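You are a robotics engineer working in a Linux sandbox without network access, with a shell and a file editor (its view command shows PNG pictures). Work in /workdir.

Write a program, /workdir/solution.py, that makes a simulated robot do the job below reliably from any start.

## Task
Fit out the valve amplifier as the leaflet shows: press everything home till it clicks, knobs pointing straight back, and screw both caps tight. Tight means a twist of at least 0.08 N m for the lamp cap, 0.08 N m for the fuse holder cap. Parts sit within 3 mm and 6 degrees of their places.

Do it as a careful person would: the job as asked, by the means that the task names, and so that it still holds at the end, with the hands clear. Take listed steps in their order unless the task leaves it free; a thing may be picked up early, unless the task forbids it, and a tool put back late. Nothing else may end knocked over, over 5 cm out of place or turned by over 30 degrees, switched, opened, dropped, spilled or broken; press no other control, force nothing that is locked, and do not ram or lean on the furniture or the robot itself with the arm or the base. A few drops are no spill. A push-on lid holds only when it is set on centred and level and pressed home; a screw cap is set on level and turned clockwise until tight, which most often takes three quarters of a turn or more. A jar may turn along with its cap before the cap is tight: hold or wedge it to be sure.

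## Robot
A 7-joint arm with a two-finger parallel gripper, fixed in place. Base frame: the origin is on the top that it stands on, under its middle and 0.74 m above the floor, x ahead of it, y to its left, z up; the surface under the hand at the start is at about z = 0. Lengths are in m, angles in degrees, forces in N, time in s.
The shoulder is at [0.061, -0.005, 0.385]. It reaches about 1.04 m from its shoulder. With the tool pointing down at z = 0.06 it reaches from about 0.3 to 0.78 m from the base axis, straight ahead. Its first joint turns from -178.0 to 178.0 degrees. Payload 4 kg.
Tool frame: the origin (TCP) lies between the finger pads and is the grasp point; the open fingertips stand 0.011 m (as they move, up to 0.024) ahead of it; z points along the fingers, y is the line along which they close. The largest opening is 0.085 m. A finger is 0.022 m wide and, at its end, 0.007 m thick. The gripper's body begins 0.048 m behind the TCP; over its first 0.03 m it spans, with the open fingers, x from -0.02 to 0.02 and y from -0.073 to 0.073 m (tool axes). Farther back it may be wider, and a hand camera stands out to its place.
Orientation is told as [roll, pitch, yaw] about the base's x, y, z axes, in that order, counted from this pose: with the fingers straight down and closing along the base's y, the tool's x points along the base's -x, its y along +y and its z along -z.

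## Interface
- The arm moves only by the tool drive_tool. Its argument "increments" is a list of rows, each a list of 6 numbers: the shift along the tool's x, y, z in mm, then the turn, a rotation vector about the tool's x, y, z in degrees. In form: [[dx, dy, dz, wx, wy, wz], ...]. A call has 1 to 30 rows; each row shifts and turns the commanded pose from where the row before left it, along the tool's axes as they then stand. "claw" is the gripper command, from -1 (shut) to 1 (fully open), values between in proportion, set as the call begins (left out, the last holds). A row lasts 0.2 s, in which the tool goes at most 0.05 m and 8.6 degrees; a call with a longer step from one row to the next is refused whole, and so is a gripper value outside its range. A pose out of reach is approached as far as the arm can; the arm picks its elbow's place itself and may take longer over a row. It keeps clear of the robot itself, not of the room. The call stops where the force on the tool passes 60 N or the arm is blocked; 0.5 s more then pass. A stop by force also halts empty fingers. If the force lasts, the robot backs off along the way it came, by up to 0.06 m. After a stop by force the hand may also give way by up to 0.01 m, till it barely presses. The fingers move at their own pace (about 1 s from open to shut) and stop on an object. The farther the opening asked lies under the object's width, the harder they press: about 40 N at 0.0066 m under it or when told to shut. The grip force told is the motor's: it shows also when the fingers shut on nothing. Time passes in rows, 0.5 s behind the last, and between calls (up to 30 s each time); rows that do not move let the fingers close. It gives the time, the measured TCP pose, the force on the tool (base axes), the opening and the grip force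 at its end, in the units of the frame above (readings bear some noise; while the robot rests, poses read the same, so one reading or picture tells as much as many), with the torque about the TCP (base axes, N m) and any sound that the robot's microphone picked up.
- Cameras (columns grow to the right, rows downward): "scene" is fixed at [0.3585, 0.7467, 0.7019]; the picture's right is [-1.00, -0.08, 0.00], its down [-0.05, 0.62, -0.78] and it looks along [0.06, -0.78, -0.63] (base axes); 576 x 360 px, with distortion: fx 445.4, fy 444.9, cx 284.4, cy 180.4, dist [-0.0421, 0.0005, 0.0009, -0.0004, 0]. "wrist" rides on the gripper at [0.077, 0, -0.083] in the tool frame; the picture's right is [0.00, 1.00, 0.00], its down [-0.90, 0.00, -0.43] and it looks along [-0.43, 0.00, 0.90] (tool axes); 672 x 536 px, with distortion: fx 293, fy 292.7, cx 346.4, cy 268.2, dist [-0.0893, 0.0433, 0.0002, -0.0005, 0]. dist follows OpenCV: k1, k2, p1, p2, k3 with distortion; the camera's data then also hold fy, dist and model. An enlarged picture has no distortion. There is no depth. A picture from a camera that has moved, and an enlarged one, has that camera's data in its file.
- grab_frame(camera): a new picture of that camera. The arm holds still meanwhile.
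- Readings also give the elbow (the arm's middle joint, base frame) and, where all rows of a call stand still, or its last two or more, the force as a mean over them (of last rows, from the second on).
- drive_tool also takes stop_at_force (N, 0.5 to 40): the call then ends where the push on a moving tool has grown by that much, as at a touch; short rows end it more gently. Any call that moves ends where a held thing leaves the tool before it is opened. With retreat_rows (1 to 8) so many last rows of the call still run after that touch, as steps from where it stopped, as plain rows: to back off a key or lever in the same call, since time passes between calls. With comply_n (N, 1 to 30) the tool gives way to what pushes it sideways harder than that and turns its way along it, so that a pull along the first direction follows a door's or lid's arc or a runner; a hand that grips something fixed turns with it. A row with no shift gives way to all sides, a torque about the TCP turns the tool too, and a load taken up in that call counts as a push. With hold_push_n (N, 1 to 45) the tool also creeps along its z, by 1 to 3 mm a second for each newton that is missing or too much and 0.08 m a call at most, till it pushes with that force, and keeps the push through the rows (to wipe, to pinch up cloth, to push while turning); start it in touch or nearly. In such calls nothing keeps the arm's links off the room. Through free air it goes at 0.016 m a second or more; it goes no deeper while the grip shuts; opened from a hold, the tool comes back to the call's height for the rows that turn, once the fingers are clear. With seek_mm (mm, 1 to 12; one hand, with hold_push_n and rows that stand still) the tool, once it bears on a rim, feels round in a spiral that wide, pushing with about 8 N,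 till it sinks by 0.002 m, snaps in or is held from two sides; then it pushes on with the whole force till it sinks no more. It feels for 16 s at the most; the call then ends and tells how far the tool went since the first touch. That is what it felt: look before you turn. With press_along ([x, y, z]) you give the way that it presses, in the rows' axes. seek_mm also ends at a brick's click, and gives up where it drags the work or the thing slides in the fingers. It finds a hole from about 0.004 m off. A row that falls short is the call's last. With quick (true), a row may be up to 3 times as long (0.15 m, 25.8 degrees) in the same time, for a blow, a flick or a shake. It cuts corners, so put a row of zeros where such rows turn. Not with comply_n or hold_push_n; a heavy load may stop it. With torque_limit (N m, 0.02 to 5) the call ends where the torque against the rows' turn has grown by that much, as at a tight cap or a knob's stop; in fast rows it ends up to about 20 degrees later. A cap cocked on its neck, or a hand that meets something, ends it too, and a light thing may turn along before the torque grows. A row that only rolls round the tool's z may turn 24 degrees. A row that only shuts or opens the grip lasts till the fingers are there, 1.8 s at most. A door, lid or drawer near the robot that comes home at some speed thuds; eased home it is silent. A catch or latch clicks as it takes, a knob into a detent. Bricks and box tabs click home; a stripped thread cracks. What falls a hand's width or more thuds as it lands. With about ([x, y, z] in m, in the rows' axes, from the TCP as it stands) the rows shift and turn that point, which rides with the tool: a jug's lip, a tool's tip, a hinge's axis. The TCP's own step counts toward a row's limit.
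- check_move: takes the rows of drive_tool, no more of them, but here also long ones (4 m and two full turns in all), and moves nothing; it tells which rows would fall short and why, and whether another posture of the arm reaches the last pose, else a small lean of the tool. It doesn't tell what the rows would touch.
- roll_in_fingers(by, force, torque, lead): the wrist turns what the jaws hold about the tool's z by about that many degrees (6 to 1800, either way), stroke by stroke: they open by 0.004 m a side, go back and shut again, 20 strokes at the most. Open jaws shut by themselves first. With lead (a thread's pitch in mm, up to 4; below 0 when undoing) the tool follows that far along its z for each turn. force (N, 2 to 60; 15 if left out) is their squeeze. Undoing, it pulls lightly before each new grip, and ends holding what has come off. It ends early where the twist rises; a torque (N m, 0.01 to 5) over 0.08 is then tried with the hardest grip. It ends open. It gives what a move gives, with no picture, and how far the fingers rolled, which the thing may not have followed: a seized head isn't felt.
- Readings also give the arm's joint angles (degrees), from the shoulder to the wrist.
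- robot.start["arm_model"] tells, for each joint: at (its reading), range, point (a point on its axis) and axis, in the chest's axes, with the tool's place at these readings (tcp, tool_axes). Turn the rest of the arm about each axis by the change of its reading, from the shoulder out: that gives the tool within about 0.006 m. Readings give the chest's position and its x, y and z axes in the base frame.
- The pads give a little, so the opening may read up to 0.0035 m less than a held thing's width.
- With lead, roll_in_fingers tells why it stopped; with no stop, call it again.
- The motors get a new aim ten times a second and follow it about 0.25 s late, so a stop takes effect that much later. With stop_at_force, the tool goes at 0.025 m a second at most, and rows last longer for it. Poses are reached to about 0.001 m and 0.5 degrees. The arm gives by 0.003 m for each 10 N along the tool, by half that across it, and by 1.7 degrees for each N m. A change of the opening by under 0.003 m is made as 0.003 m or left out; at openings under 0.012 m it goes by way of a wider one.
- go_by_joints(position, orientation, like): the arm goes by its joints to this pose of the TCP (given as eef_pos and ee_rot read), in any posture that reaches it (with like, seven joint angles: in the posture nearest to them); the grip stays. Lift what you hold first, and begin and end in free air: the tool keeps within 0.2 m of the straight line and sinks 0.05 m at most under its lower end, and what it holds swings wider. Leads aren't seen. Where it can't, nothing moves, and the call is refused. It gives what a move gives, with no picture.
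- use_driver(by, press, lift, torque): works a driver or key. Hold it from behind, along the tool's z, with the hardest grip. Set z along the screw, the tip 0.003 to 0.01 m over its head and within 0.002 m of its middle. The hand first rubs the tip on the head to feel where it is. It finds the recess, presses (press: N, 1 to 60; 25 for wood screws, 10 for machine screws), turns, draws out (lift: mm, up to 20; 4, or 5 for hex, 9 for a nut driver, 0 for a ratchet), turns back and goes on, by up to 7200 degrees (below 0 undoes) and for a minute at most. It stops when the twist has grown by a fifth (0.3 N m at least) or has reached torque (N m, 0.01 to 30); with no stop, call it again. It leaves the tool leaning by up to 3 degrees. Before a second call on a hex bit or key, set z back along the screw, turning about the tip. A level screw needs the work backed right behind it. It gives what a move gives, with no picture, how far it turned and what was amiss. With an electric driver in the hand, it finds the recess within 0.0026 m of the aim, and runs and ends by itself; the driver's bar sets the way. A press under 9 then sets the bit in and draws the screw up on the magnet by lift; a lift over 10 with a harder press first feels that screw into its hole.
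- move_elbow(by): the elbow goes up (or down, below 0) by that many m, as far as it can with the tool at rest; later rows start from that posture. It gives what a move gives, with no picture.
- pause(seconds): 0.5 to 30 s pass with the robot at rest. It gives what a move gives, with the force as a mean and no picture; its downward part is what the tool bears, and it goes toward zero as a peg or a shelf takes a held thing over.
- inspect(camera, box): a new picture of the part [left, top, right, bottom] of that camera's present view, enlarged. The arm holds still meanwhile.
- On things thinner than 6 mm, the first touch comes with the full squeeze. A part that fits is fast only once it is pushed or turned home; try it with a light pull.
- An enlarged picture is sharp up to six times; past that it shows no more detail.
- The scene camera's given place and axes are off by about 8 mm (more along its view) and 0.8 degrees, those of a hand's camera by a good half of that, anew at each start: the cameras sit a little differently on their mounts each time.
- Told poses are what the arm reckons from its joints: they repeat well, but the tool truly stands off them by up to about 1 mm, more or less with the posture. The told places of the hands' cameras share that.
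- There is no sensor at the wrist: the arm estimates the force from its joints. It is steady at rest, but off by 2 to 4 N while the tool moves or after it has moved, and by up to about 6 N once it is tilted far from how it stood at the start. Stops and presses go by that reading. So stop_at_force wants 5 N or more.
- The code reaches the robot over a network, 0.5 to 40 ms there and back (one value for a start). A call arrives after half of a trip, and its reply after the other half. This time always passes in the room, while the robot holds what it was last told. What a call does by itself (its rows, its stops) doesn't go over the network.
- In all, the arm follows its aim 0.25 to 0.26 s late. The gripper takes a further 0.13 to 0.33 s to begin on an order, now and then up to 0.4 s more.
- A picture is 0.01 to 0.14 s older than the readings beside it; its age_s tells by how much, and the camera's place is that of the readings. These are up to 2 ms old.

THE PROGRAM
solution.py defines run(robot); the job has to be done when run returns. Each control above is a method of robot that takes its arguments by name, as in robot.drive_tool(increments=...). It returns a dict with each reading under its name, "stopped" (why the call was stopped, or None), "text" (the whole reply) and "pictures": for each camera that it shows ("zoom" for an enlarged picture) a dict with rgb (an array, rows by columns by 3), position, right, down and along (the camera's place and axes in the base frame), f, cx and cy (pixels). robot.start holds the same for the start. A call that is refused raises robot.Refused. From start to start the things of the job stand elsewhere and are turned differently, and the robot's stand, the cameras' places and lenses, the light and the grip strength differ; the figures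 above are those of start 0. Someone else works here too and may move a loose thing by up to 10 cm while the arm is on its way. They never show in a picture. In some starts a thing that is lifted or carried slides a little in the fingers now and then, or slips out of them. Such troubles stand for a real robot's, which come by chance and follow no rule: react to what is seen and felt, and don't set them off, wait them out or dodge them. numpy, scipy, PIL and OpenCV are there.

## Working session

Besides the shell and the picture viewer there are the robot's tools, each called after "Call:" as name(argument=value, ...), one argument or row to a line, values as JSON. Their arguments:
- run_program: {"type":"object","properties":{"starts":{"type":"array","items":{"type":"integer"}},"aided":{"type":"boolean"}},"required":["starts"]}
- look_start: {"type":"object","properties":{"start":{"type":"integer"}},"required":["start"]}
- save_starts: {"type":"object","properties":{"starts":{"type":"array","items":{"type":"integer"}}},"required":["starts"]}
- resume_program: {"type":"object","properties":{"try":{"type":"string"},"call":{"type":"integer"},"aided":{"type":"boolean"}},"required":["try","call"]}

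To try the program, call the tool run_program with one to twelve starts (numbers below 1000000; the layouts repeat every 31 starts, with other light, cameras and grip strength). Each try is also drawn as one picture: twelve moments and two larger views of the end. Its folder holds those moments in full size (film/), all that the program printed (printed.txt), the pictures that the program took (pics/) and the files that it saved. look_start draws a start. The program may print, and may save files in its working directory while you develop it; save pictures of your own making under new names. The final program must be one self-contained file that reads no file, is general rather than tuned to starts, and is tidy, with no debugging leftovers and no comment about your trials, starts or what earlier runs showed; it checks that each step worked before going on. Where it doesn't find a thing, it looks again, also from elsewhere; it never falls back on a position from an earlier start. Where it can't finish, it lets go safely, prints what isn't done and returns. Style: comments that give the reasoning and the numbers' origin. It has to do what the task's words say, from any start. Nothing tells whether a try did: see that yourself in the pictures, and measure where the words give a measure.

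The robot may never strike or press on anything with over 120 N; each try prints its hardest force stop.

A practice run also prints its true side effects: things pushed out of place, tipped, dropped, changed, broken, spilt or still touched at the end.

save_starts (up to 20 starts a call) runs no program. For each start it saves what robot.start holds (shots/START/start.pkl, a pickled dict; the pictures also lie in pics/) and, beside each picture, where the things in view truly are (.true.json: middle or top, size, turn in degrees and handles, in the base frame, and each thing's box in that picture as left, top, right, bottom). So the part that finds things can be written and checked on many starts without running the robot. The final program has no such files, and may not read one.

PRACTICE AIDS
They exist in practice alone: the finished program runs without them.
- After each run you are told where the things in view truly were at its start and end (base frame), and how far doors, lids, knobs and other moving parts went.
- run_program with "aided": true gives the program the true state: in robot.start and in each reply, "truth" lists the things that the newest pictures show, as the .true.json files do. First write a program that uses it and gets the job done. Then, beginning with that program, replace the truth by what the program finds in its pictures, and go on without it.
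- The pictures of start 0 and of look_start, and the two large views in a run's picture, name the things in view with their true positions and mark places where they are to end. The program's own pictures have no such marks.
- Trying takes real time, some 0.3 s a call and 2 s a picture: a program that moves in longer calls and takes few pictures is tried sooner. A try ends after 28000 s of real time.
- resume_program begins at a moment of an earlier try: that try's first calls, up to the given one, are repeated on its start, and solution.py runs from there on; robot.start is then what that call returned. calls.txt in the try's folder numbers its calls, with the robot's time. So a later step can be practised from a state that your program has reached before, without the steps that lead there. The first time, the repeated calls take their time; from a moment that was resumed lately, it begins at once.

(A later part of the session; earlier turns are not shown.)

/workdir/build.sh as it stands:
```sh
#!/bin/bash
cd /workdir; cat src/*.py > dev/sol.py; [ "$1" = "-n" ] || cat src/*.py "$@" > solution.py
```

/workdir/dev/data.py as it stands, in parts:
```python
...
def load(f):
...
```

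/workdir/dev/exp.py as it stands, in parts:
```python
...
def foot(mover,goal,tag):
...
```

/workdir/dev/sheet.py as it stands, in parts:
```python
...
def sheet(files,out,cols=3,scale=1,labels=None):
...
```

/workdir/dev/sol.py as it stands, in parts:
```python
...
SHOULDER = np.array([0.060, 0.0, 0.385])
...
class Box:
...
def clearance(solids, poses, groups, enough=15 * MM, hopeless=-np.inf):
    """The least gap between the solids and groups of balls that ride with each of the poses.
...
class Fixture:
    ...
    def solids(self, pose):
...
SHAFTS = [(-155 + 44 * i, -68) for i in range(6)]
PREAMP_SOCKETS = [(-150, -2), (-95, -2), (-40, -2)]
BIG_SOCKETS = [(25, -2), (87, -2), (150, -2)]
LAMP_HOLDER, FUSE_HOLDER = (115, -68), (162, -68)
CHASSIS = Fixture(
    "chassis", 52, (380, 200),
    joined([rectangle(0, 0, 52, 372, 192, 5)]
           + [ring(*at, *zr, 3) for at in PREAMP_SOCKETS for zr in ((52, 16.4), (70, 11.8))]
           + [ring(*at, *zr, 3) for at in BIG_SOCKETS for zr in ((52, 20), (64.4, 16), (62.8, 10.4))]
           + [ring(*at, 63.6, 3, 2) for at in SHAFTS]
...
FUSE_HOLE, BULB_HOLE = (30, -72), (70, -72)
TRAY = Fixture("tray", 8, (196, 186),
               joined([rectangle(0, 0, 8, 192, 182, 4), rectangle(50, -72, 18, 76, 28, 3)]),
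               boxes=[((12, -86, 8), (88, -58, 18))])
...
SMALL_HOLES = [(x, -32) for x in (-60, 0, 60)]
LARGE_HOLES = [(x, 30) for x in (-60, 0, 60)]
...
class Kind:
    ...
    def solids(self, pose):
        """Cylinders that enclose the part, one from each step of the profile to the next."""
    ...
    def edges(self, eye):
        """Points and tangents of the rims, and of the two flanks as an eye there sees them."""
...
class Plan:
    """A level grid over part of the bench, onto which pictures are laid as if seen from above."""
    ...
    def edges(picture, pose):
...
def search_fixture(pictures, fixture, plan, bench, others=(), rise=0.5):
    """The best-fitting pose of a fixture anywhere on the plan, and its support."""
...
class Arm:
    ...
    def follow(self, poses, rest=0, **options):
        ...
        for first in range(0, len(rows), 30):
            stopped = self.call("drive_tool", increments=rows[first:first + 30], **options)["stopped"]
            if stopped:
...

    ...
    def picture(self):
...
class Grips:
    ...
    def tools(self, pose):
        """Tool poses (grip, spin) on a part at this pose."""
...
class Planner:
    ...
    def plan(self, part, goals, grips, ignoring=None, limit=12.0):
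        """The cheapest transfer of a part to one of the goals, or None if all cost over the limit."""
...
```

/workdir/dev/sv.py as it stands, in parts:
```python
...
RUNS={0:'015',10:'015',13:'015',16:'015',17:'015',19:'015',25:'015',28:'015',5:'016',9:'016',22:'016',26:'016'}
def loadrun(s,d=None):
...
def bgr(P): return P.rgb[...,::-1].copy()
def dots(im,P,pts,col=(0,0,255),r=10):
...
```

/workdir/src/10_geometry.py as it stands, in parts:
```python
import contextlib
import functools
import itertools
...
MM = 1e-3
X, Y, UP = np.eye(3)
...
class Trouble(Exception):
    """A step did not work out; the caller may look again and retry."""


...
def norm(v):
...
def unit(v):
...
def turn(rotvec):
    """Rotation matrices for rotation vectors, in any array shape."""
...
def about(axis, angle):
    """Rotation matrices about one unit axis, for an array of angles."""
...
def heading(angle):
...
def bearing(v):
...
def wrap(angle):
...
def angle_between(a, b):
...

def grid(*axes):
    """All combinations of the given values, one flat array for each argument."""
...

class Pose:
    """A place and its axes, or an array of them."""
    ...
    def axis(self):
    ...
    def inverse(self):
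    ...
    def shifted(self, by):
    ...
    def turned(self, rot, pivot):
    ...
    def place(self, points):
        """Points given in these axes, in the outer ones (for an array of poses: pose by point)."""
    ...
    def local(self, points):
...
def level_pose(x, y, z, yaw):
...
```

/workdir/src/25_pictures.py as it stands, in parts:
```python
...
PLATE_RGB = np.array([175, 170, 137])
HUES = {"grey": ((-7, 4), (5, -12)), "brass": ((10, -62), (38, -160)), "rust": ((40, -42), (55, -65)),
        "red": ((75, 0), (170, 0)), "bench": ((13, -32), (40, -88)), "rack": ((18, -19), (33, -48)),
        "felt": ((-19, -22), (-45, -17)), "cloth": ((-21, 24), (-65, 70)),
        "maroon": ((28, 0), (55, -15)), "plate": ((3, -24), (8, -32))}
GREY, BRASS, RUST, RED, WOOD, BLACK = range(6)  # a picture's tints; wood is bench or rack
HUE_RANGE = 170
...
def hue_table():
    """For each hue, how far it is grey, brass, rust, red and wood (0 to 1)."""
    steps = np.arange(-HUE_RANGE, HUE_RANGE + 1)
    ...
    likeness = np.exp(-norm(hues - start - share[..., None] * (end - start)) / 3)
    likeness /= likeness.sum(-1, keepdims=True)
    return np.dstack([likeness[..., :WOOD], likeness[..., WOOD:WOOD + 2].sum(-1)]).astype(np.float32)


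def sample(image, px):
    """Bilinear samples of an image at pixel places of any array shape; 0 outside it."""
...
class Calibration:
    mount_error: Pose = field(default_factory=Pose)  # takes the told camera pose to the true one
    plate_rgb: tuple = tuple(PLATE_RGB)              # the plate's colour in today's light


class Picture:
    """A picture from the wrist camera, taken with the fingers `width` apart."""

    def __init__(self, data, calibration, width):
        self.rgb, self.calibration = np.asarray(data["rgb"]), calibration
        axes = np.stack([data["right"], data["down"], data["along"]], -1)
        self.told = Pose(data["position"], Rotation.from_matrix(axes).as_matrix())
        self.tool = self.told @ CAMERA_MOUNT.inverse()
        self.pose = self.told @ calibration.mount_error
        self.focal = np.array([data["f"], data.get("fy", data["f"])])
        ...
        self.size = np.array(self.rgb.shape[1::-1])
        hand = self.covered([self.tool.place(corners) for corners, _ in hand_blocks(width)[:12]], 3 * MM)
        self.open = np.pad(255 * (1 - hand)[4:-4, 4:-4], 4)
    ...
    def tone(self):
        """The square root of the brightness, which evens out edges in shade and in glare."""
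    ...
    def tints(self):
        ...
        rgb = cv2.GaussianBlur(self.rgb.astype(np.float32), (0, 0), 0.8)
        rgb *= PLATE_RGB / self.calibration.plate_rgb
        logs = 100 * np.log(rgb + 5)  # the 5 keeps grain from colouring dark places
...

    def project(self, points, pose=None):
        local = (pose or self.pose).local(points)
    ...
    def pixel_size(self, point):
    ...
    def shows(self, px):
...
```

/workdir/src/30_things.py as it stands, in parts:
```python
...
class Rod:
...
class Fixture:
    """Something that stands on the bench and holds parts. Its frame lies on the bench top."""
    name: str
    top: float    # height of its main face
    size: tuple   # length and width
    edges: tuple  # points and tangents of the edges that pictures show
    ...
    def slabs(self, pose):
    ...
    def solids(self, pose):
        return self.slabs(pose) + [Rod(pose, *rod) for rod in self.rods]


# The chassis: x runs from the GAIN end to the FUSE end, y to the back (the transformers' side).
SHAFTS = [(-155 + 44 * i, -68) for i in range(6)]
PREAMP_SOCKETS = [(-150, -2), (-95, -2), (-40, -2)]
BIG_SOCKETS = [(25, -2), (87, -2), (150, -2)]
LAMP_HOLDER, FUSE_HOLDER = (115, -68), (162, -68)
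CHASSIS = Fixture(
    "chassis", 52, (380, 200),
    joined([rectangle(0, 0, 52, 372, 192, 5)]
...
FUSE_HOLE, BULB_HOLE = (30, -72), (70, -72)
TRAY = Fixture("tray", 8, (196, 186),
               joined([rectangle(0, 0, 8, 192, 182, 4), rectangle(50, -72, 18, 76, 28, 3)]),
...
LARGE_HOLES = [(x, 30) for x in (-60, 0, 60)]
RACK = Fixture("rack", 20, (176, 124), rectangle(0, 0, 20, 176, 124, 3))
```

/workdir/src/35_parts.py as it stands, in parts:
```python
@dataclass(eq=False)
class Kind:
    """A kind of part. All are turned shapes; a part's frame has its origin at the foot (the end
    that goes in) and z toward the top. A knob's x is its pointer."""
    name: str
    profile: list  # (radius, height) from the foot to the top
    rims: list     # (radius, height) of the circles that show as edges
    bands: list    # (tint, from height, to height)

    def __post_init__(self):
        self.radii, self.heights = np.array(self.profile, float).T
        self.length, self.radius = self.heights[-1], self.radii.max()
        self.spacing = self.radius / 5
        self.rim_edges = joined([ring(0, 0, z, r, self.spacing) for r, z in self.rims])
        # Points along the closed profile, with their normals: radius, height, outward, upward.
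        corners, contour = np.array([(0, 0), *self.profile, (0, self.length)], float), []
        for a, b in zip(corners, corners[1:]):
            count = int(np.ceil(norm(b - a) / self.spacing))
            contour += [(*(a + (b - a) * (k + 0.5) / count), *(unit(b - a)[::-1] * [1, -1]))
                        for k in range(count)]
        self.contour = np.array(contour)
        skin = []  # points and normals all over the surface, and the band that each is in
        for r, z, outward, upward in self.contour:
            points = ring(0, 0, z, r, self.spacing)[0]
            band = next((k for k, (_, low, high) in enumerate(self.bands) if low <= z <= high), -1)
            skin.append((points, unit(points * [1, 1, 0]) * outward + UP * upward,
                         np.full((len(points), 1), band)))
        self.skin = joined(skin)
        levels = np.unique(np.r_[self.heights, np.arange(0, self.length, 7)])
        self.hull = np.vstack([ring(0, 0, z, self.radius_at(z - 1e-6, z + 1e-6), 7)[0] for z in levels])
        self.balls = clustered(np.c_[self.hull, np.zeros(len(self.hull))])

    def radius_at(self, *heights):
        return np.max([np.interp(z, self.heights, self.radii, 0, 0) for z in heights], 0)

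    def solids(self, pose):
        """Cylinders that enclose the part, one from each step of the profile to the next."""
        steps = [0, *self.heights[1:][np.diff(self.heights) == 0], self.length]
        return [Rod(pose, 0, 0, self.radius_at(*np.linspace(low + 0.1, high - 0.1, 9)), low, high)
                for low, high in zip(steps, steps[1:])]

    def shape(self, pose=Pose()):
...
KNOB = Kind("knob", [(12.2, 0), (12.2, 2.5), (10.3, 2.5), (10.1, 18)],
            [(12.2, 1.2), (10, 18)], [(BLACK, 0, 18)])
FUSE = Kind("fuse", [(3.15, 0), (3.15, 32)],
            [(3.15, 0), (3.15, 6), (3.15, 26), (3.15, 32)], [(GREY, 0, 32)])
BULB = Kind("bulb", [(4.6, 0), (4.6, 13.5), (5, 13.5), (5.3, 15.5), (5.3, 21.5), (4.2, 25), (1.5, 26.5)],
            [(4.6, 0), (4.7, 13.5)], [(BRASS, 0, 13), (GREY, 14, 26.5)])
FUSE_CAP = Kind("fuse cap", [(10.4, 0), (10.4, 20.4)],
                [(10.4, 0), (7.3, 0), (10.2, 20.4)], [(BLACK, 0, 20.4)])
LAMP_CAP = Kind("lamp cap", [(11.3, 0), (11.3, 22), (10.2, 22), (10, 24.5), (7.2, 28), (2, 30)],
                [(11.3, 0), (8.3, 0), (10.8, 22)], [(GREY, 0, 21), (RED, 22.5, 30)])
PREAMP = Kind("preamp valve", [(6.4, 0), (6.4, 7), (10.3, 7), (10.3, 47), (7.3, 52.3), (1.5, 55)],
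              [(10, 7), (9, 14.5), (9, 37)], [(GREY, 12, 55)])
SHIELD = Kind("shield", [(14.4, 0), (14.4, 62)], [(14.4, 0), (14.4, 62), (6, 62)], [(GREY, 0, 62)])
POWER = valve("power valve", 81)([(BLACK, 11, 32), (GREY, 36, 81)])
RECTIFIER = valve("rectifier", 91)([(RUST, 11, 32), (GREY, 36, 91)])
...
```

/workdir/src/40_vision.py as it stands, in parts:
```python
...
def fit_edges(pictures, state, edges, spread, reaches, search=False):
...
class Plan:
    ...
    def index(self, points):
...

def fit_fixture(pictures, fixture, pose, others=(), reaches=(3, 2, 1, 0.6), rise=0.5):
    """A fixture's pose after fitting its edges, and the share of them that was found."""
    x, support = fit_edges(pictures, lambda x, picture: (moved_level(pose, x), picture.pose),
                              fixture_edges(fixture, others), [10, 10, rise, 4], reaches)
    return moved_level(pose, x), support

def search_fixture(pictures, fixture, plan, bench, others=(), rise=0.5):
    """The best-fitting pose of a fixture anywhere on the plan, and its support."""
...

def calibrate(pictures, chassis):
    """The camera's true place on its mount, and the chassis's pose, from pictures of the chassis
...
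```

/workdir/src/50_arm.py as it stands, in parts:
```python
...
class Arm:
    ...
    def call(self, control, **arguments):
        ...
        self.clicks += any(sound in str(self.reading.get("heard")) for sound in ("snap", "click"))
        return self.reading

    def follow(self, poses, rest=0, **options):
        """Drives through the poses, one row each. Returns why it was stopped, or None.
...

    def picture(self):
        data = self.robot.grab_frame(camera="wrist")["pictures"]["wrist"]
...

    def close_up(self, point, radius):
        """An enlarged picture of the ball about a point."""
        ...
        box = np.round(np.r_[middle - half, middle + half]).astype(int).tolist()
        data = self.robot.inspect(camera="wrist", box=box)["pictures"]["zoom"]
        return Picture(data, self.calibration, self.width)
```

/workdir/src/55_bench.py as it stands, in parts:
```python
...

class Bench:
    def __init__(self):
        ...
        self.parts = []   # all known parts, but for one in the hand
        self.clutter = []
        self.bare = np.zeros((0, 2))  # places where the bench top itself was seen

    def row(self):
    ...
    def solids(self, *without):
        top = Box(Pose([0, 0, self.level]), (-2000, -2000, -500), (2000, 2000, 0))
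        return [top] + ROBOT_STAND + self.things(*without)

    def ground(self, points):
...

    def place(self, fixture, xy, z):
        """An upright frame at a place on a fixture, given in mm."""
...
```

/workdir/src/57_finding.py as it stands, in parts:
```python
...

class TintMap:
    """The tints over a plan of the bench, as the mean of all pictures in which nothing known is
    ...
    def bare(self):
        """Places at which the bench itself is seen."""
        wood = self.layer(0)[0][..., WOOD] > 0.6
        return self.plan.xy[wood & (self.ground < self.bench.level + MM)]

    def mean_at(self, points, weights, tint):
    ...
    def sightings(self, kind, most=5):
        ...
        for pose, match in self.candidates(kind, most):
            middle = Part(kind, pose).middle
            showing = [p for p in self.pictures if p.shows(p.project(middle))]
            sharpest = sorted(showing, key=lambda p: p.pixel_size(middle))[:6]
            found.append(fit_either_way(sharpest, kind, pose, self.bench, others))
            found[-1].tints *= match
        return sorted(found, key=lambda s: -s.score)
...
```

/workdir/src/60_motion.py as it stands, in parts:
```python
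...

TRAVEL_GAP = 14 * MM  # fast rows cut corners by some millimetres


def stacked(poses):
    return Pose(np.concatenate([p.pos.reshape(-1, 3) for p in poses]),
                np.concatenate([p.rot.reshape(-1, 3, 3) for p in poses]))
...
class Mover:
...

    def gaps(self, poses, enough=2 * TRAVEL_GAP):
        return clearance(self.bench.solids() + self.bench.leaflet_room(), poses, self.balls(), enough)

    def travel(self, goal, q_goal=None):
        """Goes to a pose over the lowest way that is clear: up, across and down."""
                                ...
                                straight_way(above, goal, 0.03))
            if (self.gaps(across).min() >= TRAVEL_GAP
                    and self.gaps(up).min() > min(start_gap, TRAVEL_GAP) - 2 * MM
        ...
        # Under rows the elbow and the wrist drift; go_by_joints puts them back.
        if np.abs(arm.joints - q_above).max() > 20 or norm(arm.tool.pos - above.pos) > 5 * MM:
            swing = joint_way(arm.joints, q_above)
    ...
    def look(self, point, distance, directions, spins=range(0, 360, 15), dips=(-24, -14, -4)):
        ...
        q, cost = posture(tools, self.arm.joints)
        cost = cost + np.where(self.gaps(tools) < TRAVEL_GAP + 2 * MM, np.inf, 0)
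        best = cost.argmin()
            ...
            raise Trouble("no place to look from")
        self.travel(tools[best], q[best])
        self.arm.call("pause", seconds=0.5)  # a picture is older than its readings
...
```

```bash
cd /workdir/dev; cat > h2.py <<'E'
from sv import *
b,raw,pic=loadrun(17)
V=[pic(i) for i,r in enumerate(raw) if r[0]=='tray']
pose,sup=search_fixture(V[::2],TRAY,Plan(b.poses[TRAY].pos,0.25,0.002),b.level,CHASSIS.solids(b.poses[CHASSIS]),rise=0.05)
print(pose.pos,pose.yaw,b.poses[TRAY].pos,b.poses[TRAY].yaw)
ims=[]
for P in V[0:4:2]:
    im=bgr(P); dots(im,P,pose.place(TRAY.edges[0])); dots(im,P,b.poses[TRAY].place(TRAY.edges[0]),(0,255,0)); ims.append(im)
raw=pickle.load(open('../runs/009_start29/pics.pkl','rb'))
for i in (0,1,2): ims.append(cv2.imdecode(raw[i][3]['png'],1)[...,::-1].copy())
ims.append(cv2.imdecode(raw[12][3]['png'],1)[...,::-1].copy())
sheet(ims,'../view/a.png',3,0.7)
E
python3 h2.py
```

```text
[ 2.53945390e-01 -1.51659776e-01  8.91466330e-05] 135.40690973530488 [ 1.17023831e-01 -2.78656711e-01  2.06809548e-04] -134.80554371502276
```

View /workdir/view/a.png

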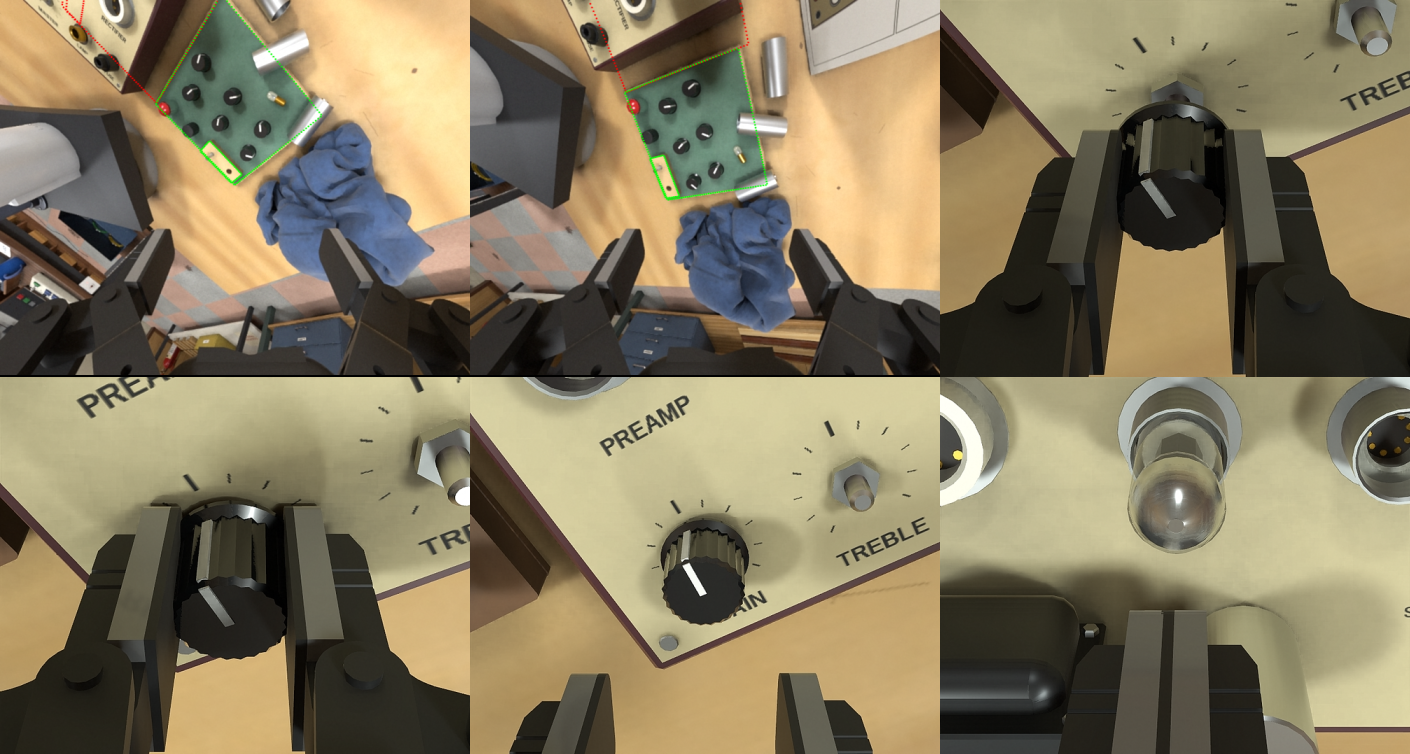

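```bash
cd /workdir; python3 - <<'E'
import re
def sub(f,a,b,n=1):
    s=open(f).read(); assert a in s,(f,a); open(f,'w').write(s.replace(a,b,n))
# pictures: hue helper
sub('src/25_pictures.py','''    """For each hue, how far it is grey, brass, rust, red and wood (0 to 1)."""''','''    """For each hue, how like it is to each of HUES (0 to 1)."""''')
sub('src/25_pictures.py','''    likeness /= likeness.sum(-1, keepdims=True)
    return np.dstack([likeness[..., :WOOD], likeness[..., WOOD:WOOD + 2].sum(-1)]).astype(np.float32)
''','''    return (likeness / likeness.sum(-1, keepdims=True)).astype(np.float32)
''')
sub('src/25_pictures.py','''    plate_rgb: tuple = tuple(PLATE_RGB)              # the plate's colour in today's light
''','''    plate_rgb: tuple = tuple(PLATE_RGB)              # the plate's colour in today's light

    def balanced(self, rgb):
        return (rgb * (PLATE_RGB / self.plate_rgb)).astype(np.float32)

    def likeness(self, rgb):
        """How like each of HUES these colours are."""
        logs = 100 * np.log(self.balanced(rgb) + 5)  # the 5 keeps grain from colouring dark places
        red, blue = (np.clip(logs[..., k] - logs[..., 1], -HUE_RANGE, HUE_RANGE).round().astype(int)
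                     for k in (0, 2))
        return hue_table()[red + HUE_RANGE, blue + HUE_RANGE]
''')
s=open('src/25_pictures.py').read()
a=s.index("        rgb *= PLATE_RGB"); b=s.index("    def project")
s=s[:a]+'''        like = self.calibration.likeness(rgb)
        black = like[..., GREY] * np.clip((85 - self.calibration.balanced(rgb)[..., 1]) / 30, 0, 1)
        wood = like[..., WOOD] + like[..., WOOD + 1]
        return (255 * np.dstack([like[..., :WOOD], wood, black])).astype(np.uint8)

'''+s[b:]
s=s.rstrip()+'''

    def colours(self, points):
        """The colours of those points that lie in the picture."""
        px = self.project(points)
        return sample(self.rgb, px[self.shows(px)])


'''
open('src/25_pictures.py','w').write(s)
# fixtures
sub('src/30_things.py','''    top: float    # height of its main face
''','''    hue: str      # of its main face
    top: float    # height of its main face
''')
sub('src/30_things.py','''        return self.slabs(pose) + [Rod(pose, *rod) for rod in self.rods]
''','''        return self.slabs(pose) + [Rod(pose, *rod) for rod in self.rods]

    def face(self, pose):
        """Points all over the main face."""
        x, y = grid(*[np.arange(8 - side / 2, side / 2 - 7, 6) for side in self.size])
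        return pose.place(np.c_[x, y, 0 * x + self.top] * MM)
''')
sub('src/30_things.py','"chassis", 52,','"chassis", "plate", 52,')
sub('src/30_things.py','Fixture("tray", 8,','Fixture("tray", "felt", 8,')
sub('src/30_things.py','Fixture("rack", 20,','Fixture("rack", "rack", 20,')
s=open('src/40_vision.py').read()
a=s.index("def search_fixture"); b=s.index("def calibrate")
s=s[:a]+'''def face_share(pictures, fixture, pose):
    """How much of a fixture's face has its own hue."""
    like = np.vstack([p.calibration.likeness(p.colours(fixture.face(pose))) for p in pictures])
    return like[:, list(HUES).index(fixture.hue)].sum() / max(len(like), 100)


def search_fixture(pictures, fixture, plan, bench, others=(), rise=0.5):
    """The best-fitting pose of a fixture anywhere on the plan, and its support."""
    field = plan.edge_field(pictures, bench + fixture.top * MM)
    field = cv2.GaussianBlur(field, (0, 0), 0.8)
    low = np.abs(fixture.edges[0][:, 2] / MM - fixture.top) < 14
    score, yaws = plan.match(field, tuple(column[low] for column in fixture.edges), np.arange(0, 360, 2))
    poses = [level_pose(*plan.xy[cell], bench, yaws[cell]) for cell in plan.peaks(score, 0.02, 6)]
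    # The chassis is the first thing sought, before colours can be judged.
    poses = [pose for pose in poses if fixture is CHASSIS or face_share(pictures, fixture, pose) > 0.4]
    fits = [fit_fixture(pictures, fixture, pose @ Pose(rot=about(UP, flip)), others, (6, 4, 3, 2, 1), rise)
            for pose in poses[:2] for flip in (0.0, 180.0)]
    return max(fits, key=lambda fit: fit[1], default=(None, 0))


'''+s[b:]
s=s.replace('''                              fixture_edges(fixture, others), [10''','''                           fixture_edges(fixture, others), [10''')
open('src/40_vision.py','w').write(s)
E
./build.sh -n; cd dev; cat > h2.py <<'E'
from sv import *
for s in RUNS:
    b,raw,pic=loadrun(s); out=[]
    for end in (RACK,TRAY):
        V=[pic(i) for i,r in enumerate(raw) if r[0]==end.name]
        for f in (RACK,TRAY):
            t=time.time()
            pose,sup=search_fixture(V[::2],f,Plan(b.poses[end].pos,0.25,0.002),b.level,CHASSIS.solids(b.poses[CHASSIS]),rise=0.05)
            if pose: out.append('%s@%s %.2f f%.2f d%.0f'%(f.name,end.name,sup,face_share(V[::2],f,pose),norm(pose.pos-b.poses[f].pos)*1e3))
    print(s,' | '.join(out),'plate %.2f'%face_share([pic(1),pic(2)],CHASSIS,b.poses[CHASSIS]),flush=True)
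E
python3 h2.py
```

```text
0 rack@rack 0.59 f0.73 d0 | tray@tray 0.79 f0.73 d0 plate 0.66
10 rack@rack 0.72 f0.69 d0 | tray@tray 0.77 f0.77 d0 plate 0.69
13 rack@rack 0.71 f0.72 d0 | tray@tray 0.73 f0.77 d0 plate 0.68
16 rack@rack 0.61 f0.70 d0 | tray@tray 0.75 f0.78 d0 plate 0.70
17 rack@rack 0.70 f0.76 d0 | tray@tray 0.60 f0.80 d1 plate 0.67
19 rack@rack 0.54 f0.72 d0 | tray@tray 0.51 f0.79 d1 plate 0.72
25 rack@rack 0.63 f0.71 d0 | tray@tray 0.73 f0.76 d0 plate 0.68
28 rack@rack 0.72 f0.72 d0 | tray@tray 0.79 f0.77 d1 plate 0.66
5 rack@rack 0.68 f0.71 d0 | tray@tray 0.75 f0.76 d0 plate 0.61
9 rack@rack 0.68 f0.76 d0 | tray@tray 0.78 f0.79 d0 plate 0.71
22 rack@rack 0.66 f0.71 d0 | tray@tray 0.79 f0.78 d0 plate 0.73
26 rack@rack 0.79 f0.82 d0 | tray@tray 0.77 f0.73 d0 plate 0.67
```

```bash
cd /workdir/dev; cat > h2.py <<'E'
from sv import *
for s in (17,19,28,0):
    b,raw,pic=loadrun(s); out=[]
    f=TRAY
    V=[pic(i) for i,r in enumerate(raw) if r[0]==f.name]
    pose,sup=search_fixture(V[::2],f,Plan(b.poses[f].pos,0.25,0.002),b.level,CHASSIS.solids(b.poses[CHASSIS]),rise=0.05)
    print(s,round(wrap(pose.yaw-b.poses[f].yaw),1),[round(fit_fixture(V[::2],f,b.poses[f]@Pose(rot=about(UP,a)),CHASSIS.solids(b.poses[CHASSIS]),(6,4,3,2,1),0.05)[1],2) for a in (0.,90.,180.,270.)])
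E
python3 h2.py
```

```text
17 0.2 [0.75, 0.3, 0.54, 0.34]
19 0.2 [0.53, 0.27, 0.37, 0.29]
28 -0.1 [0.79, 0.24, 0.56, 0.31]
0 -0.1 [0.78, 0.31, 0.57, 0.27]
```

```bash
cd /workdir; python3 - <<'E'
def sub(f,a,b,n=1):
    s=open(f).read(); assert a in s,(f,a); open(f,'w').write(s.replace(a,b,n))
s=open('src/40_vision.py').read()
a=s.index("def fit_fixture"); b=s.index("def face_share")
s=s[:a]+'''def fit_fixture(pictures, fixture, pose, others=(), shift=2.0, rise=0.05):
    """A fixture's pose after fitting its edges, and the share of them that was found.
    Its place is known to about `shift` and `rise` (mm) beforehand."""
    x, support = fit_edges(pictures, lambda x, picture: (moved_level(pose, x), picture.pose),
                           fixture_edges(fixture, others), [shift, shift, rise, shift / 2.5],
                           (3 * shift, shift / 2 + 0.5, 1, 0.6), search=True)
    return moved_level(pose, x), support


'''+s[b:]
s=s.replace("others, (6, 4, 3, 2, 1), rise)","others, 3, rise)").replace("others=(), rise=0.5):","others=(), rise=0.05):")
open('src/40_vision.py','w').write(s)
E
./build.sh -n; cd dev; cat > h2.py <<'E'
from sv import *
for s in RUNS:
    b,raw,pic=loadrun(s); out=[]
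    P=pic(0); P.pose=P.told; mid=SHOULDER*[1,1,0]+0.3*heading(15)
    pose,sup=search_fixture([P],CHASSIS,Plan(mid,0.45,3*MM),0,rise=5); out.append('ch %.2f d%.1f y%.1f'%(sup,norm(pose.pos-b.poses[CHASSIS].pos)*1e3,wrap(pose.yaw-b.poses[CHASSIS].yaw)))
    for f in (RACK,TRAY):
        V=[pic(i) for i,r in enumerate(raw) if r[0]==f.name]; t=time.time()
        pose,sup=search_fixture(V[::2],f,Plan(b.poses[f].pos,0.25,0.002),b.level,CHASSIS.solids(b.poses[CHASSIS]))
        p2,s2=fit_fixture(V[1::2],f,pose,shift=1)
        _,s3=fit_fixture(V[::2],f,pose.shifted(np.array([0.02,0.03,0])))
        out.append('%s %.2f d%.1f %.2f d%.1f off %.2f'%(f.name,sup,norm(pose.pos-b.poses[f].pos)*1e3,s2,norm(p2.pos-b.poses[f].pos)*1e3,s3))
    print(s,' | '.join(out),'t%.1f'%(time.time()-t),flush=True)
E
python3 h2.py
```

```text
0 ch 0.66 d5.5 y-0.9 | rack 0.59 d0.1 0.51 d0.0 off 0.38 | tray 0.79 d0.4 0.69 d0.4 off 0.35 t1.5
10 ch 0.67 d7.8 y0.5 | rack 0.72 d0.1 0.67 d0.0 off 0.21 | tray 0.77 d0.3 0.64 d0.3 off 0.18 t1.5
13 ch 0.71 d10.4 y0.1 | rack 0.71 d0.1 0.80 d0.0 off 0.18 | tray 0.73 d0.4 0.64 d0.4 off 0.17 t1.7
16 ch 0.69 d3.7 y0.0 | rack 0.61 d0.1 0.67 d0.0 off 0.14 | tray 0.75 d0.3 0.66 d0.2 off 0.12 t1.7
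17 ch 0.60 d6.8 y-0.3 | rack 0.69 d0.1 0.63 d0.0 off 0.21 | tray 0.75 d0.3 0.66 d0.2 off 0.33 t1.6
19 ch 0.52 d3.8 y-0.1 | rack 0.54 d0.1 0.66 d0.0 off 0.34 | tray 0.50 d0.7 0.60 d0.5 off 0.33 t1.8
25 ch 0.59 d8.5 y0.1 | rack 0.63 d0.1 0.73 d0.0 off 0.41 | tray 0.73 d0.4 0.66 d0.3 off 0.28 t1.6
28 ch 0.75 d11.7 y0.2 | rack 0.72 d0.1 0.80 d0.0 off 0.21 | tray 0.79 d0.5 0.64 d0.5 off 0.09 t1.7
5 ch 0.65 d8.7 y-0.2 | rack 0.68 d0.0 0.80 d0.0 off 0.18 | tray 0.74 d0.3 0.57 d0.2 off 0.11 t1.7
9 ch 0.73 d9.8 y-0.1 | rack 0.68 d0.1 0.80 d0.0 off 0.23 | tray 0.78 d0.4 0.67 d0.4 off 0.17 t1.7
22 ch 0.73 d8.3 y-0.4 | rack 0.66 d0.3 0.56 d0.0 off 0.20 | tray 0.79 d0.4 0.68 d0.3 off 0.14 t1.7
26 ch 0.69 d6.0 y-0.2 | rack 0.79 d0.0 0.81 d0.0 off 0.13 | tray 0.78 d0.2 0.64 d0.3 off 0.15 t1.6
```

```bash
cd /workdir; python3 - <<'E'
def sub(f,a,b,n=1):
    s=open(f).read(); assert a in s,(f,a); open(f,'w').write(s.replace(a,b,n))
sub('src/10_geometry.py','''import contextlib
''','''import collections
import contextlib
''')
sub('src/10_geometry.py','''    """A step did not work out; the caller may look again and retry."""
''','''    """A step did not work out. Around `place`, if given, things may not be as they were."""

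    def __init__(self, what, place=None):
        super().__init__(what)
        self.place = place


class Dropped(Trouble):
    """The part in the hand has slipped out."""
''')
sub('src/10_geometry.py','''def grid(*axes):''','''def least_turn(a, b):
    """The smallest rotation that takes one direction into another."""
    return turn(unit(np.cross(a, b)) * angle_between(a, b))


def grid(*axes):''')
sub('src/25_pictures.py','''    """A picture from the wrist camera, taken with the fingers `width` apart."""

    def __init__(self, data, calibration, width):''','''    """A picture from the wrist camera, taken with the fingers `width` apart. What it shows
    within `margin` of the fingers is not used."""

    def __init__(self, data, calibration, width, margin=3 * MM):''')
sub('src/25_pictures.py',"[:12]], 3 * MM)","[:12]], margin)")
s=open('src/35_parts.py').read()
a=s.index("@dataclass(eq=False)\nclass Part:")
s=s[:a]+'''@dataclass(eq=False)
class Seat:
    """A place for a part on a fixture. The heights are those of the part's foot."""
    kind: Kind
    fixture: Fixture
    at: tuple
    mouth: float  # where it begins to go in or on
    snug: float   # where it stops going by itself
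    home: float   # where it ends up


# The job, in the leaflet's order. The heights were felt out with the parts in the hand.
SEATS = ([Seat(KNOB, CHASSIS, at, 65, 56.3, 55) for at in SHAFTS]
         + [Seat(FUSE, CHASSIS, FUSE_HOLDER, 76, 52, 52), Seat(BULB, CHASSIS, LAMP_HOLDER, 66, 53.3, 52),
            Seat(FUSE_CAP, CHASSIS, FUSE_HOLDER, 84, 71, 68.7),
            Seat(LAMP_CAP, CHASSIS, LAMP_HOLDER, 78, 61.1, 58.8)]
         + [Seat(PREAMP, CHASSIS, at, 70, 59, 53) for at in PREAMP_SOCKETS]
         + [Seat(SHIELD, CHASSIS, at, 108, 62, 54) for at in PREAMP_SOCKETS]
         + [Seat(kind, CHASSIS, at, 64.4, 61.9, 53.3)
            for kind, at in zip((POWER, POWER, RECTIFIER), BIG_SOCKETS)])
CAPS = (FUSE_CAP, LAMP_CAP)

# Where the parts are kept, unless they have toppled.
STORES = ([Seat(KNOB, TRAY, at, 8, 8, 8)
           for at in ((-68, 18), (-6, 18), (56, 18), (-56, -25), (6, -25), (68, -25))]
          + [Seat(FUSE, TRAY, FUSE_HOLE, 18, 8, 8), Seat(BULB, TRAY, BULB_HOLE, 18, 8, 8),
             Seat(FUSE_CAP, TRAY, (-22, -70), 8, 8, 8), Seat(LAMP_CAP, TRAY, (-70, -70), 8, 8, 8)]
          + [Seat(SHIELD, TRAY, (x, 68), 8, 8, 8) for x in (-65, 0, 65)]
          + [Seat(PREAMP, RACK, at, 20, 13, 13) for at in SMALL_HOLES]
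          + [Seat(kind, RACK, at, 20, 9, 9) for kind, at in zip((POWER, POWER, RECTIFIER), LARGE_HOLES)])


@dataclass(eq=False)
class Part:
    kind: Kind
    pose: Pose
    seat: Seat = None      # on the chassis, once it has been put there
    clicked: bool = False

    @property
    def middle(self):
        return self.pose.place([0, 0, self.kind.length / 2 * MM])

    @property
    def top(self):
        return self.pose.place([0, 0, self.kind.length * MM])

    @property
    def lying(self):
        return abs(self.pose.axis[2]) < 0.7

    @property
    def upright(self):
        return self.pose.axis[2] >= 0.7


'''
open('src/35_parts.py','w').write(s)
s=open('src/55_bench.py').read()
a=s.index("    def place(self, fixture")
s=s[:a]+'''    def place(self, seat, height):
        """The pose of a part in a seat, its foot at this height (mm) and its x to the back."""
        return self.poses[seat.fixture] @ level_pose(*np.array([*seat.at, height]) * MM, 90.0)

    def occupant(self, seat):
        return next((part for part in self.parts if part.seat is seat), None)

    def vacant(self, seat):
        point = self.place(seat, seat.mouth + 3).pos
        return all(part.kind.shape(part.pose).distance(point) > seat.kind.radius * MM for part in self.parts)

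    def move(self, fixture, pose):
        """Notes a fixture's newly measured pose. What is on it has gone along with it."""
        if fixture in self.poses:
            old = self.poses[fixture]
            for part in self.parts:
                if (np.abs(old.local(part.middle)[:2]) < np.array(fixture.size) / 2 * MM).all():
                    part.pose = pose @ old.inverse() @ part.pose
        self.poses[fixture] = pose


'''
s=s.replace('''        self.clutter = []
        self.bare = np.zeros((0, 2))  # places where the bench top itself was seen
''','''        self.clutter = []  # solids for whatever else lies about
        self.bare = set()  # the squares of a grid of side SQUARE where the bare bench top was seen
''').replace('''class Bench:''','''SQUARE = 0.03


class Bench:''').replace('''900)]


SQUARE''','''900)]
SQUARE''').replace('''        top = Box(Pose([0, 0, self.level]), (-2000, -2000, -500), (2000, 2000, 0))
        return [top] + ROBOT_STAND + self.things(*without)
''','''        return [self.all_below(0)] + ROBOT_STAND + self.things(*without)

    def all_below(self, height):
        return Box(Pose([0, 0, self.level]), (-2000, -2000, -500), (2000, 2000, height))
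''')
open('src/55_bench.py','w').write(s)

sub('src/50_arm.py','''        return self.reading

    def follow''','''        if "left the tool" in (self.reading["stopped"] or ""):
            raise Dropped("the part slipped out of the fingers", self.tool.pos)
        return self.reading

    def follow''')
sub('src/50_arm.py','''    def close_up(self, point, radius):''','''    def close_up(self, point, radius, margin=3 * MM):''')
sub('src/50_arm.py','''["zoom"]
        return Picture(data, self.calibration, self.width)''','''["zoom"]
        return Picture(data, self.calibration, self.width, margin)''')
sub('src/50_arm.py','''    def picture(self):''','''    def push_down(self, force, poses=(), rest=0, **options):
        """Bears straight down with this force, at rest or while following the poses."""
        along = (-UP @ self.tool.rot).tolist()
        return self.follow(poses, rest, hold_push_n=force, press_along=along, **options)

    def picture(self):''')

s=open('src/57_finding.py').read()
s=s.replace('''        """Places at which the bench itself is seen."""
        wood = self.layer(0)[0][..., WOOD] > 0.6
        return self.plan.xy[wood & (self.ground < self.bench.level + MM)]
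''','''        """The squares in which nothing but the bench top is seen."""
        wood = (self.layer(0)[0][..., WOOD] > 0.6) & (self.ground < self.bench.level + MM)
        squares, hits = np.unique(np.round(self.plan.xy[wood] / SQUARE), axis=0, return_counts=True)
        return set(map(tuple, squares[hits > 0.85 * (SQUARE / self.plan.cell) ** 2]))
''')
s=s.replace('''            middle = Part(kind, pose).middle
            showing = [p for p in self.pictures if p.shows(p.project(middle))]
            sharpest = sorted(showing, key=lambda p: p.pixel_size(middle))[:6]
            found.append(fit_either_way(sharpest, kind, pose, self.bench, others))
''','''            pictures = sharpest(self.pictures, Part(kind, pose).middle)[:6]
            found.append(fit_either_way(pictures, kind, pose, self.bench, others))
''')
s=s.replace('''class TintMap:''','''def fit_held(picture, load, grip_height, slide):
    """Fits a part to a picture of it in the hand. Between the pads it can only slide, mostly
    along its axis (by about `slide` mm), and swivel about the line along which they close."""
    pose = picture.tool @ load.pose
    closing, pivot = picture.tool.rot[:, 1], pose.place([0, 0, grip_height])
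    axes = np.array([pose.axis, np.cross(closing, pose.axis), closing])

    def moved(x):
        return pose.turned(turn(x[3] * closing), pivot).shifted(x[:3] @ axes * MM)

    x, support = fit_edges([picture], lambda x, picture: (moved(x), picture.pose), part_edges(load.kind, []),
                           [slide, 1, 0.25, 3], (2 * slide + 2, 0.8, 0.5, 0.4), search=True)
    return Sighting(Part(load.kind, moved(x)), support, tint_share([picture], load.kind, moved(x), []))


def along_pointer(picture, pose):
    """A knob's pose turned so that x lies along the white line on its top; None if none is seen.
    The line's own direction is used, because 0.3 mm of error in the middle would make 3 degrees."""
    x, y = np.meshgrid(*[np.arange(-8.5, 8.6, 0.125)] * 2)
    points = pose.place(np.dstack([x, y, 0 * x + KNOB.length]) * MM)
    light = sample(picture.tone().mean(-1), picture.project(points))
    face = np.hypot(x, y) < 8.5
    dark, bright = np.percentile(light[face], [50, 97.5])
    count, labels = cv2.connectedComponents((face & (light > (dark + bright) / 2)).astype(np.uint8))
    if count < 2 or bright < 1.15 * dark or unit(picture.pose.pos - pose.pos) @ pose.axis < 0.3:
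        return None
    line = np.stack([x, y], -1)[labels == 1 + np.bincount(labels.ravel())[1:].argmax()]
    if len(line) < 300:  # the line is 1.6 by 8 mm, some 800 of these cells
        return None
    (narrow, long), directions = np.linalg.eigh(np.cov(line.T))
    way = directions[:, 1] * np.sign(directions[:, 1] @ line.mean(0))
    if long < 5 * narrow or norm(line.mean(0) - 4.5 * way) > 2.5:
        return None
    return pose @ Pose(rot=about(UP, bearing(way)))


def sharpest(pictures, point):
    """The pictures that show a point, the most detailed first."""
    return sorted((p for p in pictures if p.shows(p.project(point))), key=lambda p: p.pixel_size(point))


class TintMap:''')
s=s.rstrip()+"\n\n\n"
open('src/57_finding.py','w').write(s)

s=open('src/60_motion.py').read()
s=s.replace('''TRAVEL_GAP = 14 * MM  # fast rows cut corners by some millimetres
''','''TRAVEL_GAP = 14 * MM  # fast rows cut corners by some millimetres
# Heights (mm) that are kept above whatever is known: carried parts go low, since they may slip,
# but over a shield on the tray; looks stay over the valves in the rack, known yet or not.
CARRY_FLOOR, LOOK_FLOOR = 62, 100
''')
s=s.replace('''    def gaps(self, poses, enough=2 * TRAVEL_GAP):
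        return clearance(self.bench.solids() + self.bench.leaflet_room(), poses, self.balls(), enough)

    def travel(self, goal, q_goal=None):''','''    def gaps(self, poses, floor=0):
        solids = self.bench.solids() + self.bench.leaflet_room() + [self.bench.all_below(floor)]
        return clearance(solids, poses, self.balls(), 2 * TRAVEL_GAP)

    def travel(self, goal, q_goal=None, floor=CARRY_FLOOR):''')
s=s.replace("self.gaps(across).min() >= TRAVEL_GAP","self.gaps(across, floor).min() >= TRAVEL_GAP")
s=s.replace('''        if np.abs(arm.joints - q_above).max() > 20 or norm(arm.tool.pos - above.pos) > 5 * MM:''','''        astray = np.abs(arm.joints - q_above).max() > 20 or norm(arm.tool.pos - above.pos) > 5 * MM
        if astray and "force" not in (stopped or ""):''')
s=s.replace("self.gaps(tools) < TRAVEL_GAP","self.gaps(tools, LOOK_FLOOR) < TRAVEL_GAP").replace("self.travel(tools[best], q[best])","self.travel(tools[best], q[best], LOOK_FLOOR)")
open('src/60_motion.py','w').write(s)
E
grep -h "stopped\|Stopped" runs/*/log.txt | sed 's/.*stopped/stopped/' | sed 's/[0-9.]\+/N/g' | cut -c1-150 | sort | uniq -c | sort -rn | head -20
```

```text
     21 stopped in row N: the force on the tool changed by as much as was asked; the commanded pose now lies on the row's line, as far along as the tool got
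     10 stopped in row N: the torque grew by the amount asked; the commanded pose is now the measured one
      2 stopped in row N: the force on the tool passed its limit at N N (the readings are from after the stop); the commanded pose is now the measured one
      1 stopped in row N: the torque grew by the amount asked; the c None [] foot dx N dy -N z N F [N, -N, N] w N
      1 stopped in row N: the torque grew by the amount asked; the c None  foot dx N dy -N z N F [N, -N, N] w N
      1 stopped in row N: the held thing left the tool; the commanded pose is now the measured one
```

```bash
cd /workdir; sed -n '15,27p;96,108p' runs/009_start29/log.txt | sed 's/ T \[[^]]*\]//; s/ q \[[^]]*\]//; s/increments/n/; s/drive_tool //' | cut -c1-260
```

```text
15 {'n': 2} t 98.7 [0.2149, 0.3635, 0.0987] [-0.4, -8.0, 150.4] F [-0.8, -0.8, -0.2] w 0.0208 38.6 
16 {'n': 2} t 99.6 [0.2148, 0.3635, 0.0988] [-0.4, -8.0, 150.4] F [-0.8, -0.8, -0.3] w 0.0208 38.7 
hover foot dx 0.2 dy 0.2 z 69.3 F [-0.8, -0.8, -0.3] w 20.8
17 inspect pic 0 k0
18 {'n': 5, 'stop_at_force': 6} t 101.4 [0.2144, 0.3638, 0.0858] [-0.4, -8.0, 150.4] F [-0.8, -0.6, 3.1] w 0.0208 38.4 stopped in row 5: the force on the tool changed by as much as was asked; the commanded pose now lies on the row's line, as far along as the t
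touch foot dx -0.2 dy 0.5 z 56.3 F [-0.8, -0.6, 3.1] w 20.8
19 {'n': 8, 'hold_push_n': 8, 'press_along': [0.1391731009600654, 0.0069133191526445995, 0.9902439366072648]} t 103.5 [0.2145, 0.3638, 0.0857] [-0.4, -8.0, 150.4] F [-1.1, -1.5, 7.6] w 0.0208 38.9 mean force: [-1.01, -1.51, 7.5]
push 8 foot dx -0.1 dy 0.5 z 56.2 F [-1.1, -1.5, 7.6] w 20.8
20 {'n': 8, 'hold_push_n': 15, 'press_along': [0.1391731009600654, 0.0069133191526445995, 0.9902439366072648]} t 105.6 [0.2145, 0.3638, 0.0856] [-0.4, -8.1, 150.4] F [-1.6, -3.1, 14.7] w 0.0208 38.3 mean force: [-1.56, -3.03, 14.43]
push 15 foot dx -0.1 dy 0.5 z 56.1 F [-1.6, -3.1, 14.7] w 20.8
21 {'n': 8, 'hold_push_n': 25, 'press_along': [0.1391731009600654, 0.0069133191526445995, 0.9902439366072648]} t 107.7 [0.2144, 0.3635, 0.0844] [-0.4, -8.2, 150.6] F [-3.3, -5.6, 24.7] w 0.0208 38.8 mean force: [-3.15, -5.42, 23.41] | heard: snap
push 25 foot dx -0.3 dy 0.2 z 54.9 F [-3.3, -5.6, 24.7] w 20.8
22 {'n': 8, 'hold_push_n': 35, 'press_along': [0.1391731009600654, 0.0069133191526445995, 0.9902439366072648]} t 110.0 [0.2144, 0.3634, 0.0774] [-0.4, -8.2, 150.8] F [-0.9, -0.4, 1.2] w 0.0208 39.2 mean force: [-2.81, -6.03, 30.36] | stops so far: 1, the harde
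push 45 foot dx -0.0 dy 0.1 z 50.5 F [0.1, 2.3, 43.5] w 10.1
76 inspect pic 7 bulb
77 {'n': 1, 'claw': -0.47} t 184.8 [0.2176, 0.0983, 0.0902] [-0.1, -14.9, -150.0] F [-1.3, -0.2, 1.5] w 0.0231 0.0 mean force: [-1.1, -0.11, 1.74] | stops so far: 2, the hardest at 60 N
78 {'n': 4} t 186.1 [0.2171, 0.098, 0.1362] [-0.1, -14.8, -150.0] F [0.1, -0.4, 0.7] w 0.0231 0.0 stops so far: 2, the hardest at 60 N
79 inspect pic 8 bulb
80 {'n': 1, 'claw': -0.18} t 187.5 [0.2169, 0.0979, 0.1359] [-0.1, -14.9, -150.0] F [0.0, 0.0, 0.6] w 0.0353 0.1 mean force: [0.03, 0.0, 0.63] | stops so far: 2, the hardest at 60 N
81 {'n': 16} t 191.4 [0.2367, 0.4622, 0.1126] [-0.2, -0.2, -44.6] F [0.0, 0.3, 0.9] w 0.0353 0.1 stops so far: 2, the hardest at 60 N
82 go_by_joints {} t 193.5 [0.238, 0.4621, 0.1277] [-0.1, -0.1, -44.9] F [-0.7, 0.3, -1.4] w 0.0353 0.0 stops so far: 2, the hardest at 60 N
83 {'n': 2} t 194.4 [0.238, 0.462, 0.0918] [-0.1, -0.1, -44.9] F [-1.7, -1.0, 1.5] w 0.0353 0.1 stops so far: 2, the hardest at 60 N
84 {'n': 2} t 195.3 [0.2379, 0.4617, 0.0927] [-0.1, -0.1, -44.9] F [-1.5, -1.0, 1.2] w 0.0353 0.1 stops so far: 2, the hardest at 60 N
85 {'n': 2} t 196.2 [0.2389, 0.4622, 0.0926] [-0.1, -0.1, -44.9] F [-1.1, -0.5, 0.6] w 0.0353 0.1 stops so far: 2, the hardest at 60 N
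86 {'n': 2} t 197.1 [0.2378, 0.4614, 0.0927] [-0.1, -0.1, -44.9] F [-0.8, 0.1, 1.0] w 0.0353 0.1 stops so far: 2, the hardest at 60 N
87 {'n': 2} t 198.1 [0.2384, 0.4626, 0.0916] [-0.1, -0.1, -44.9] F [-0.4, -0.9, 0.3] w 0.0353 0.0 stops so far: 2, the hardest at 60 N
```

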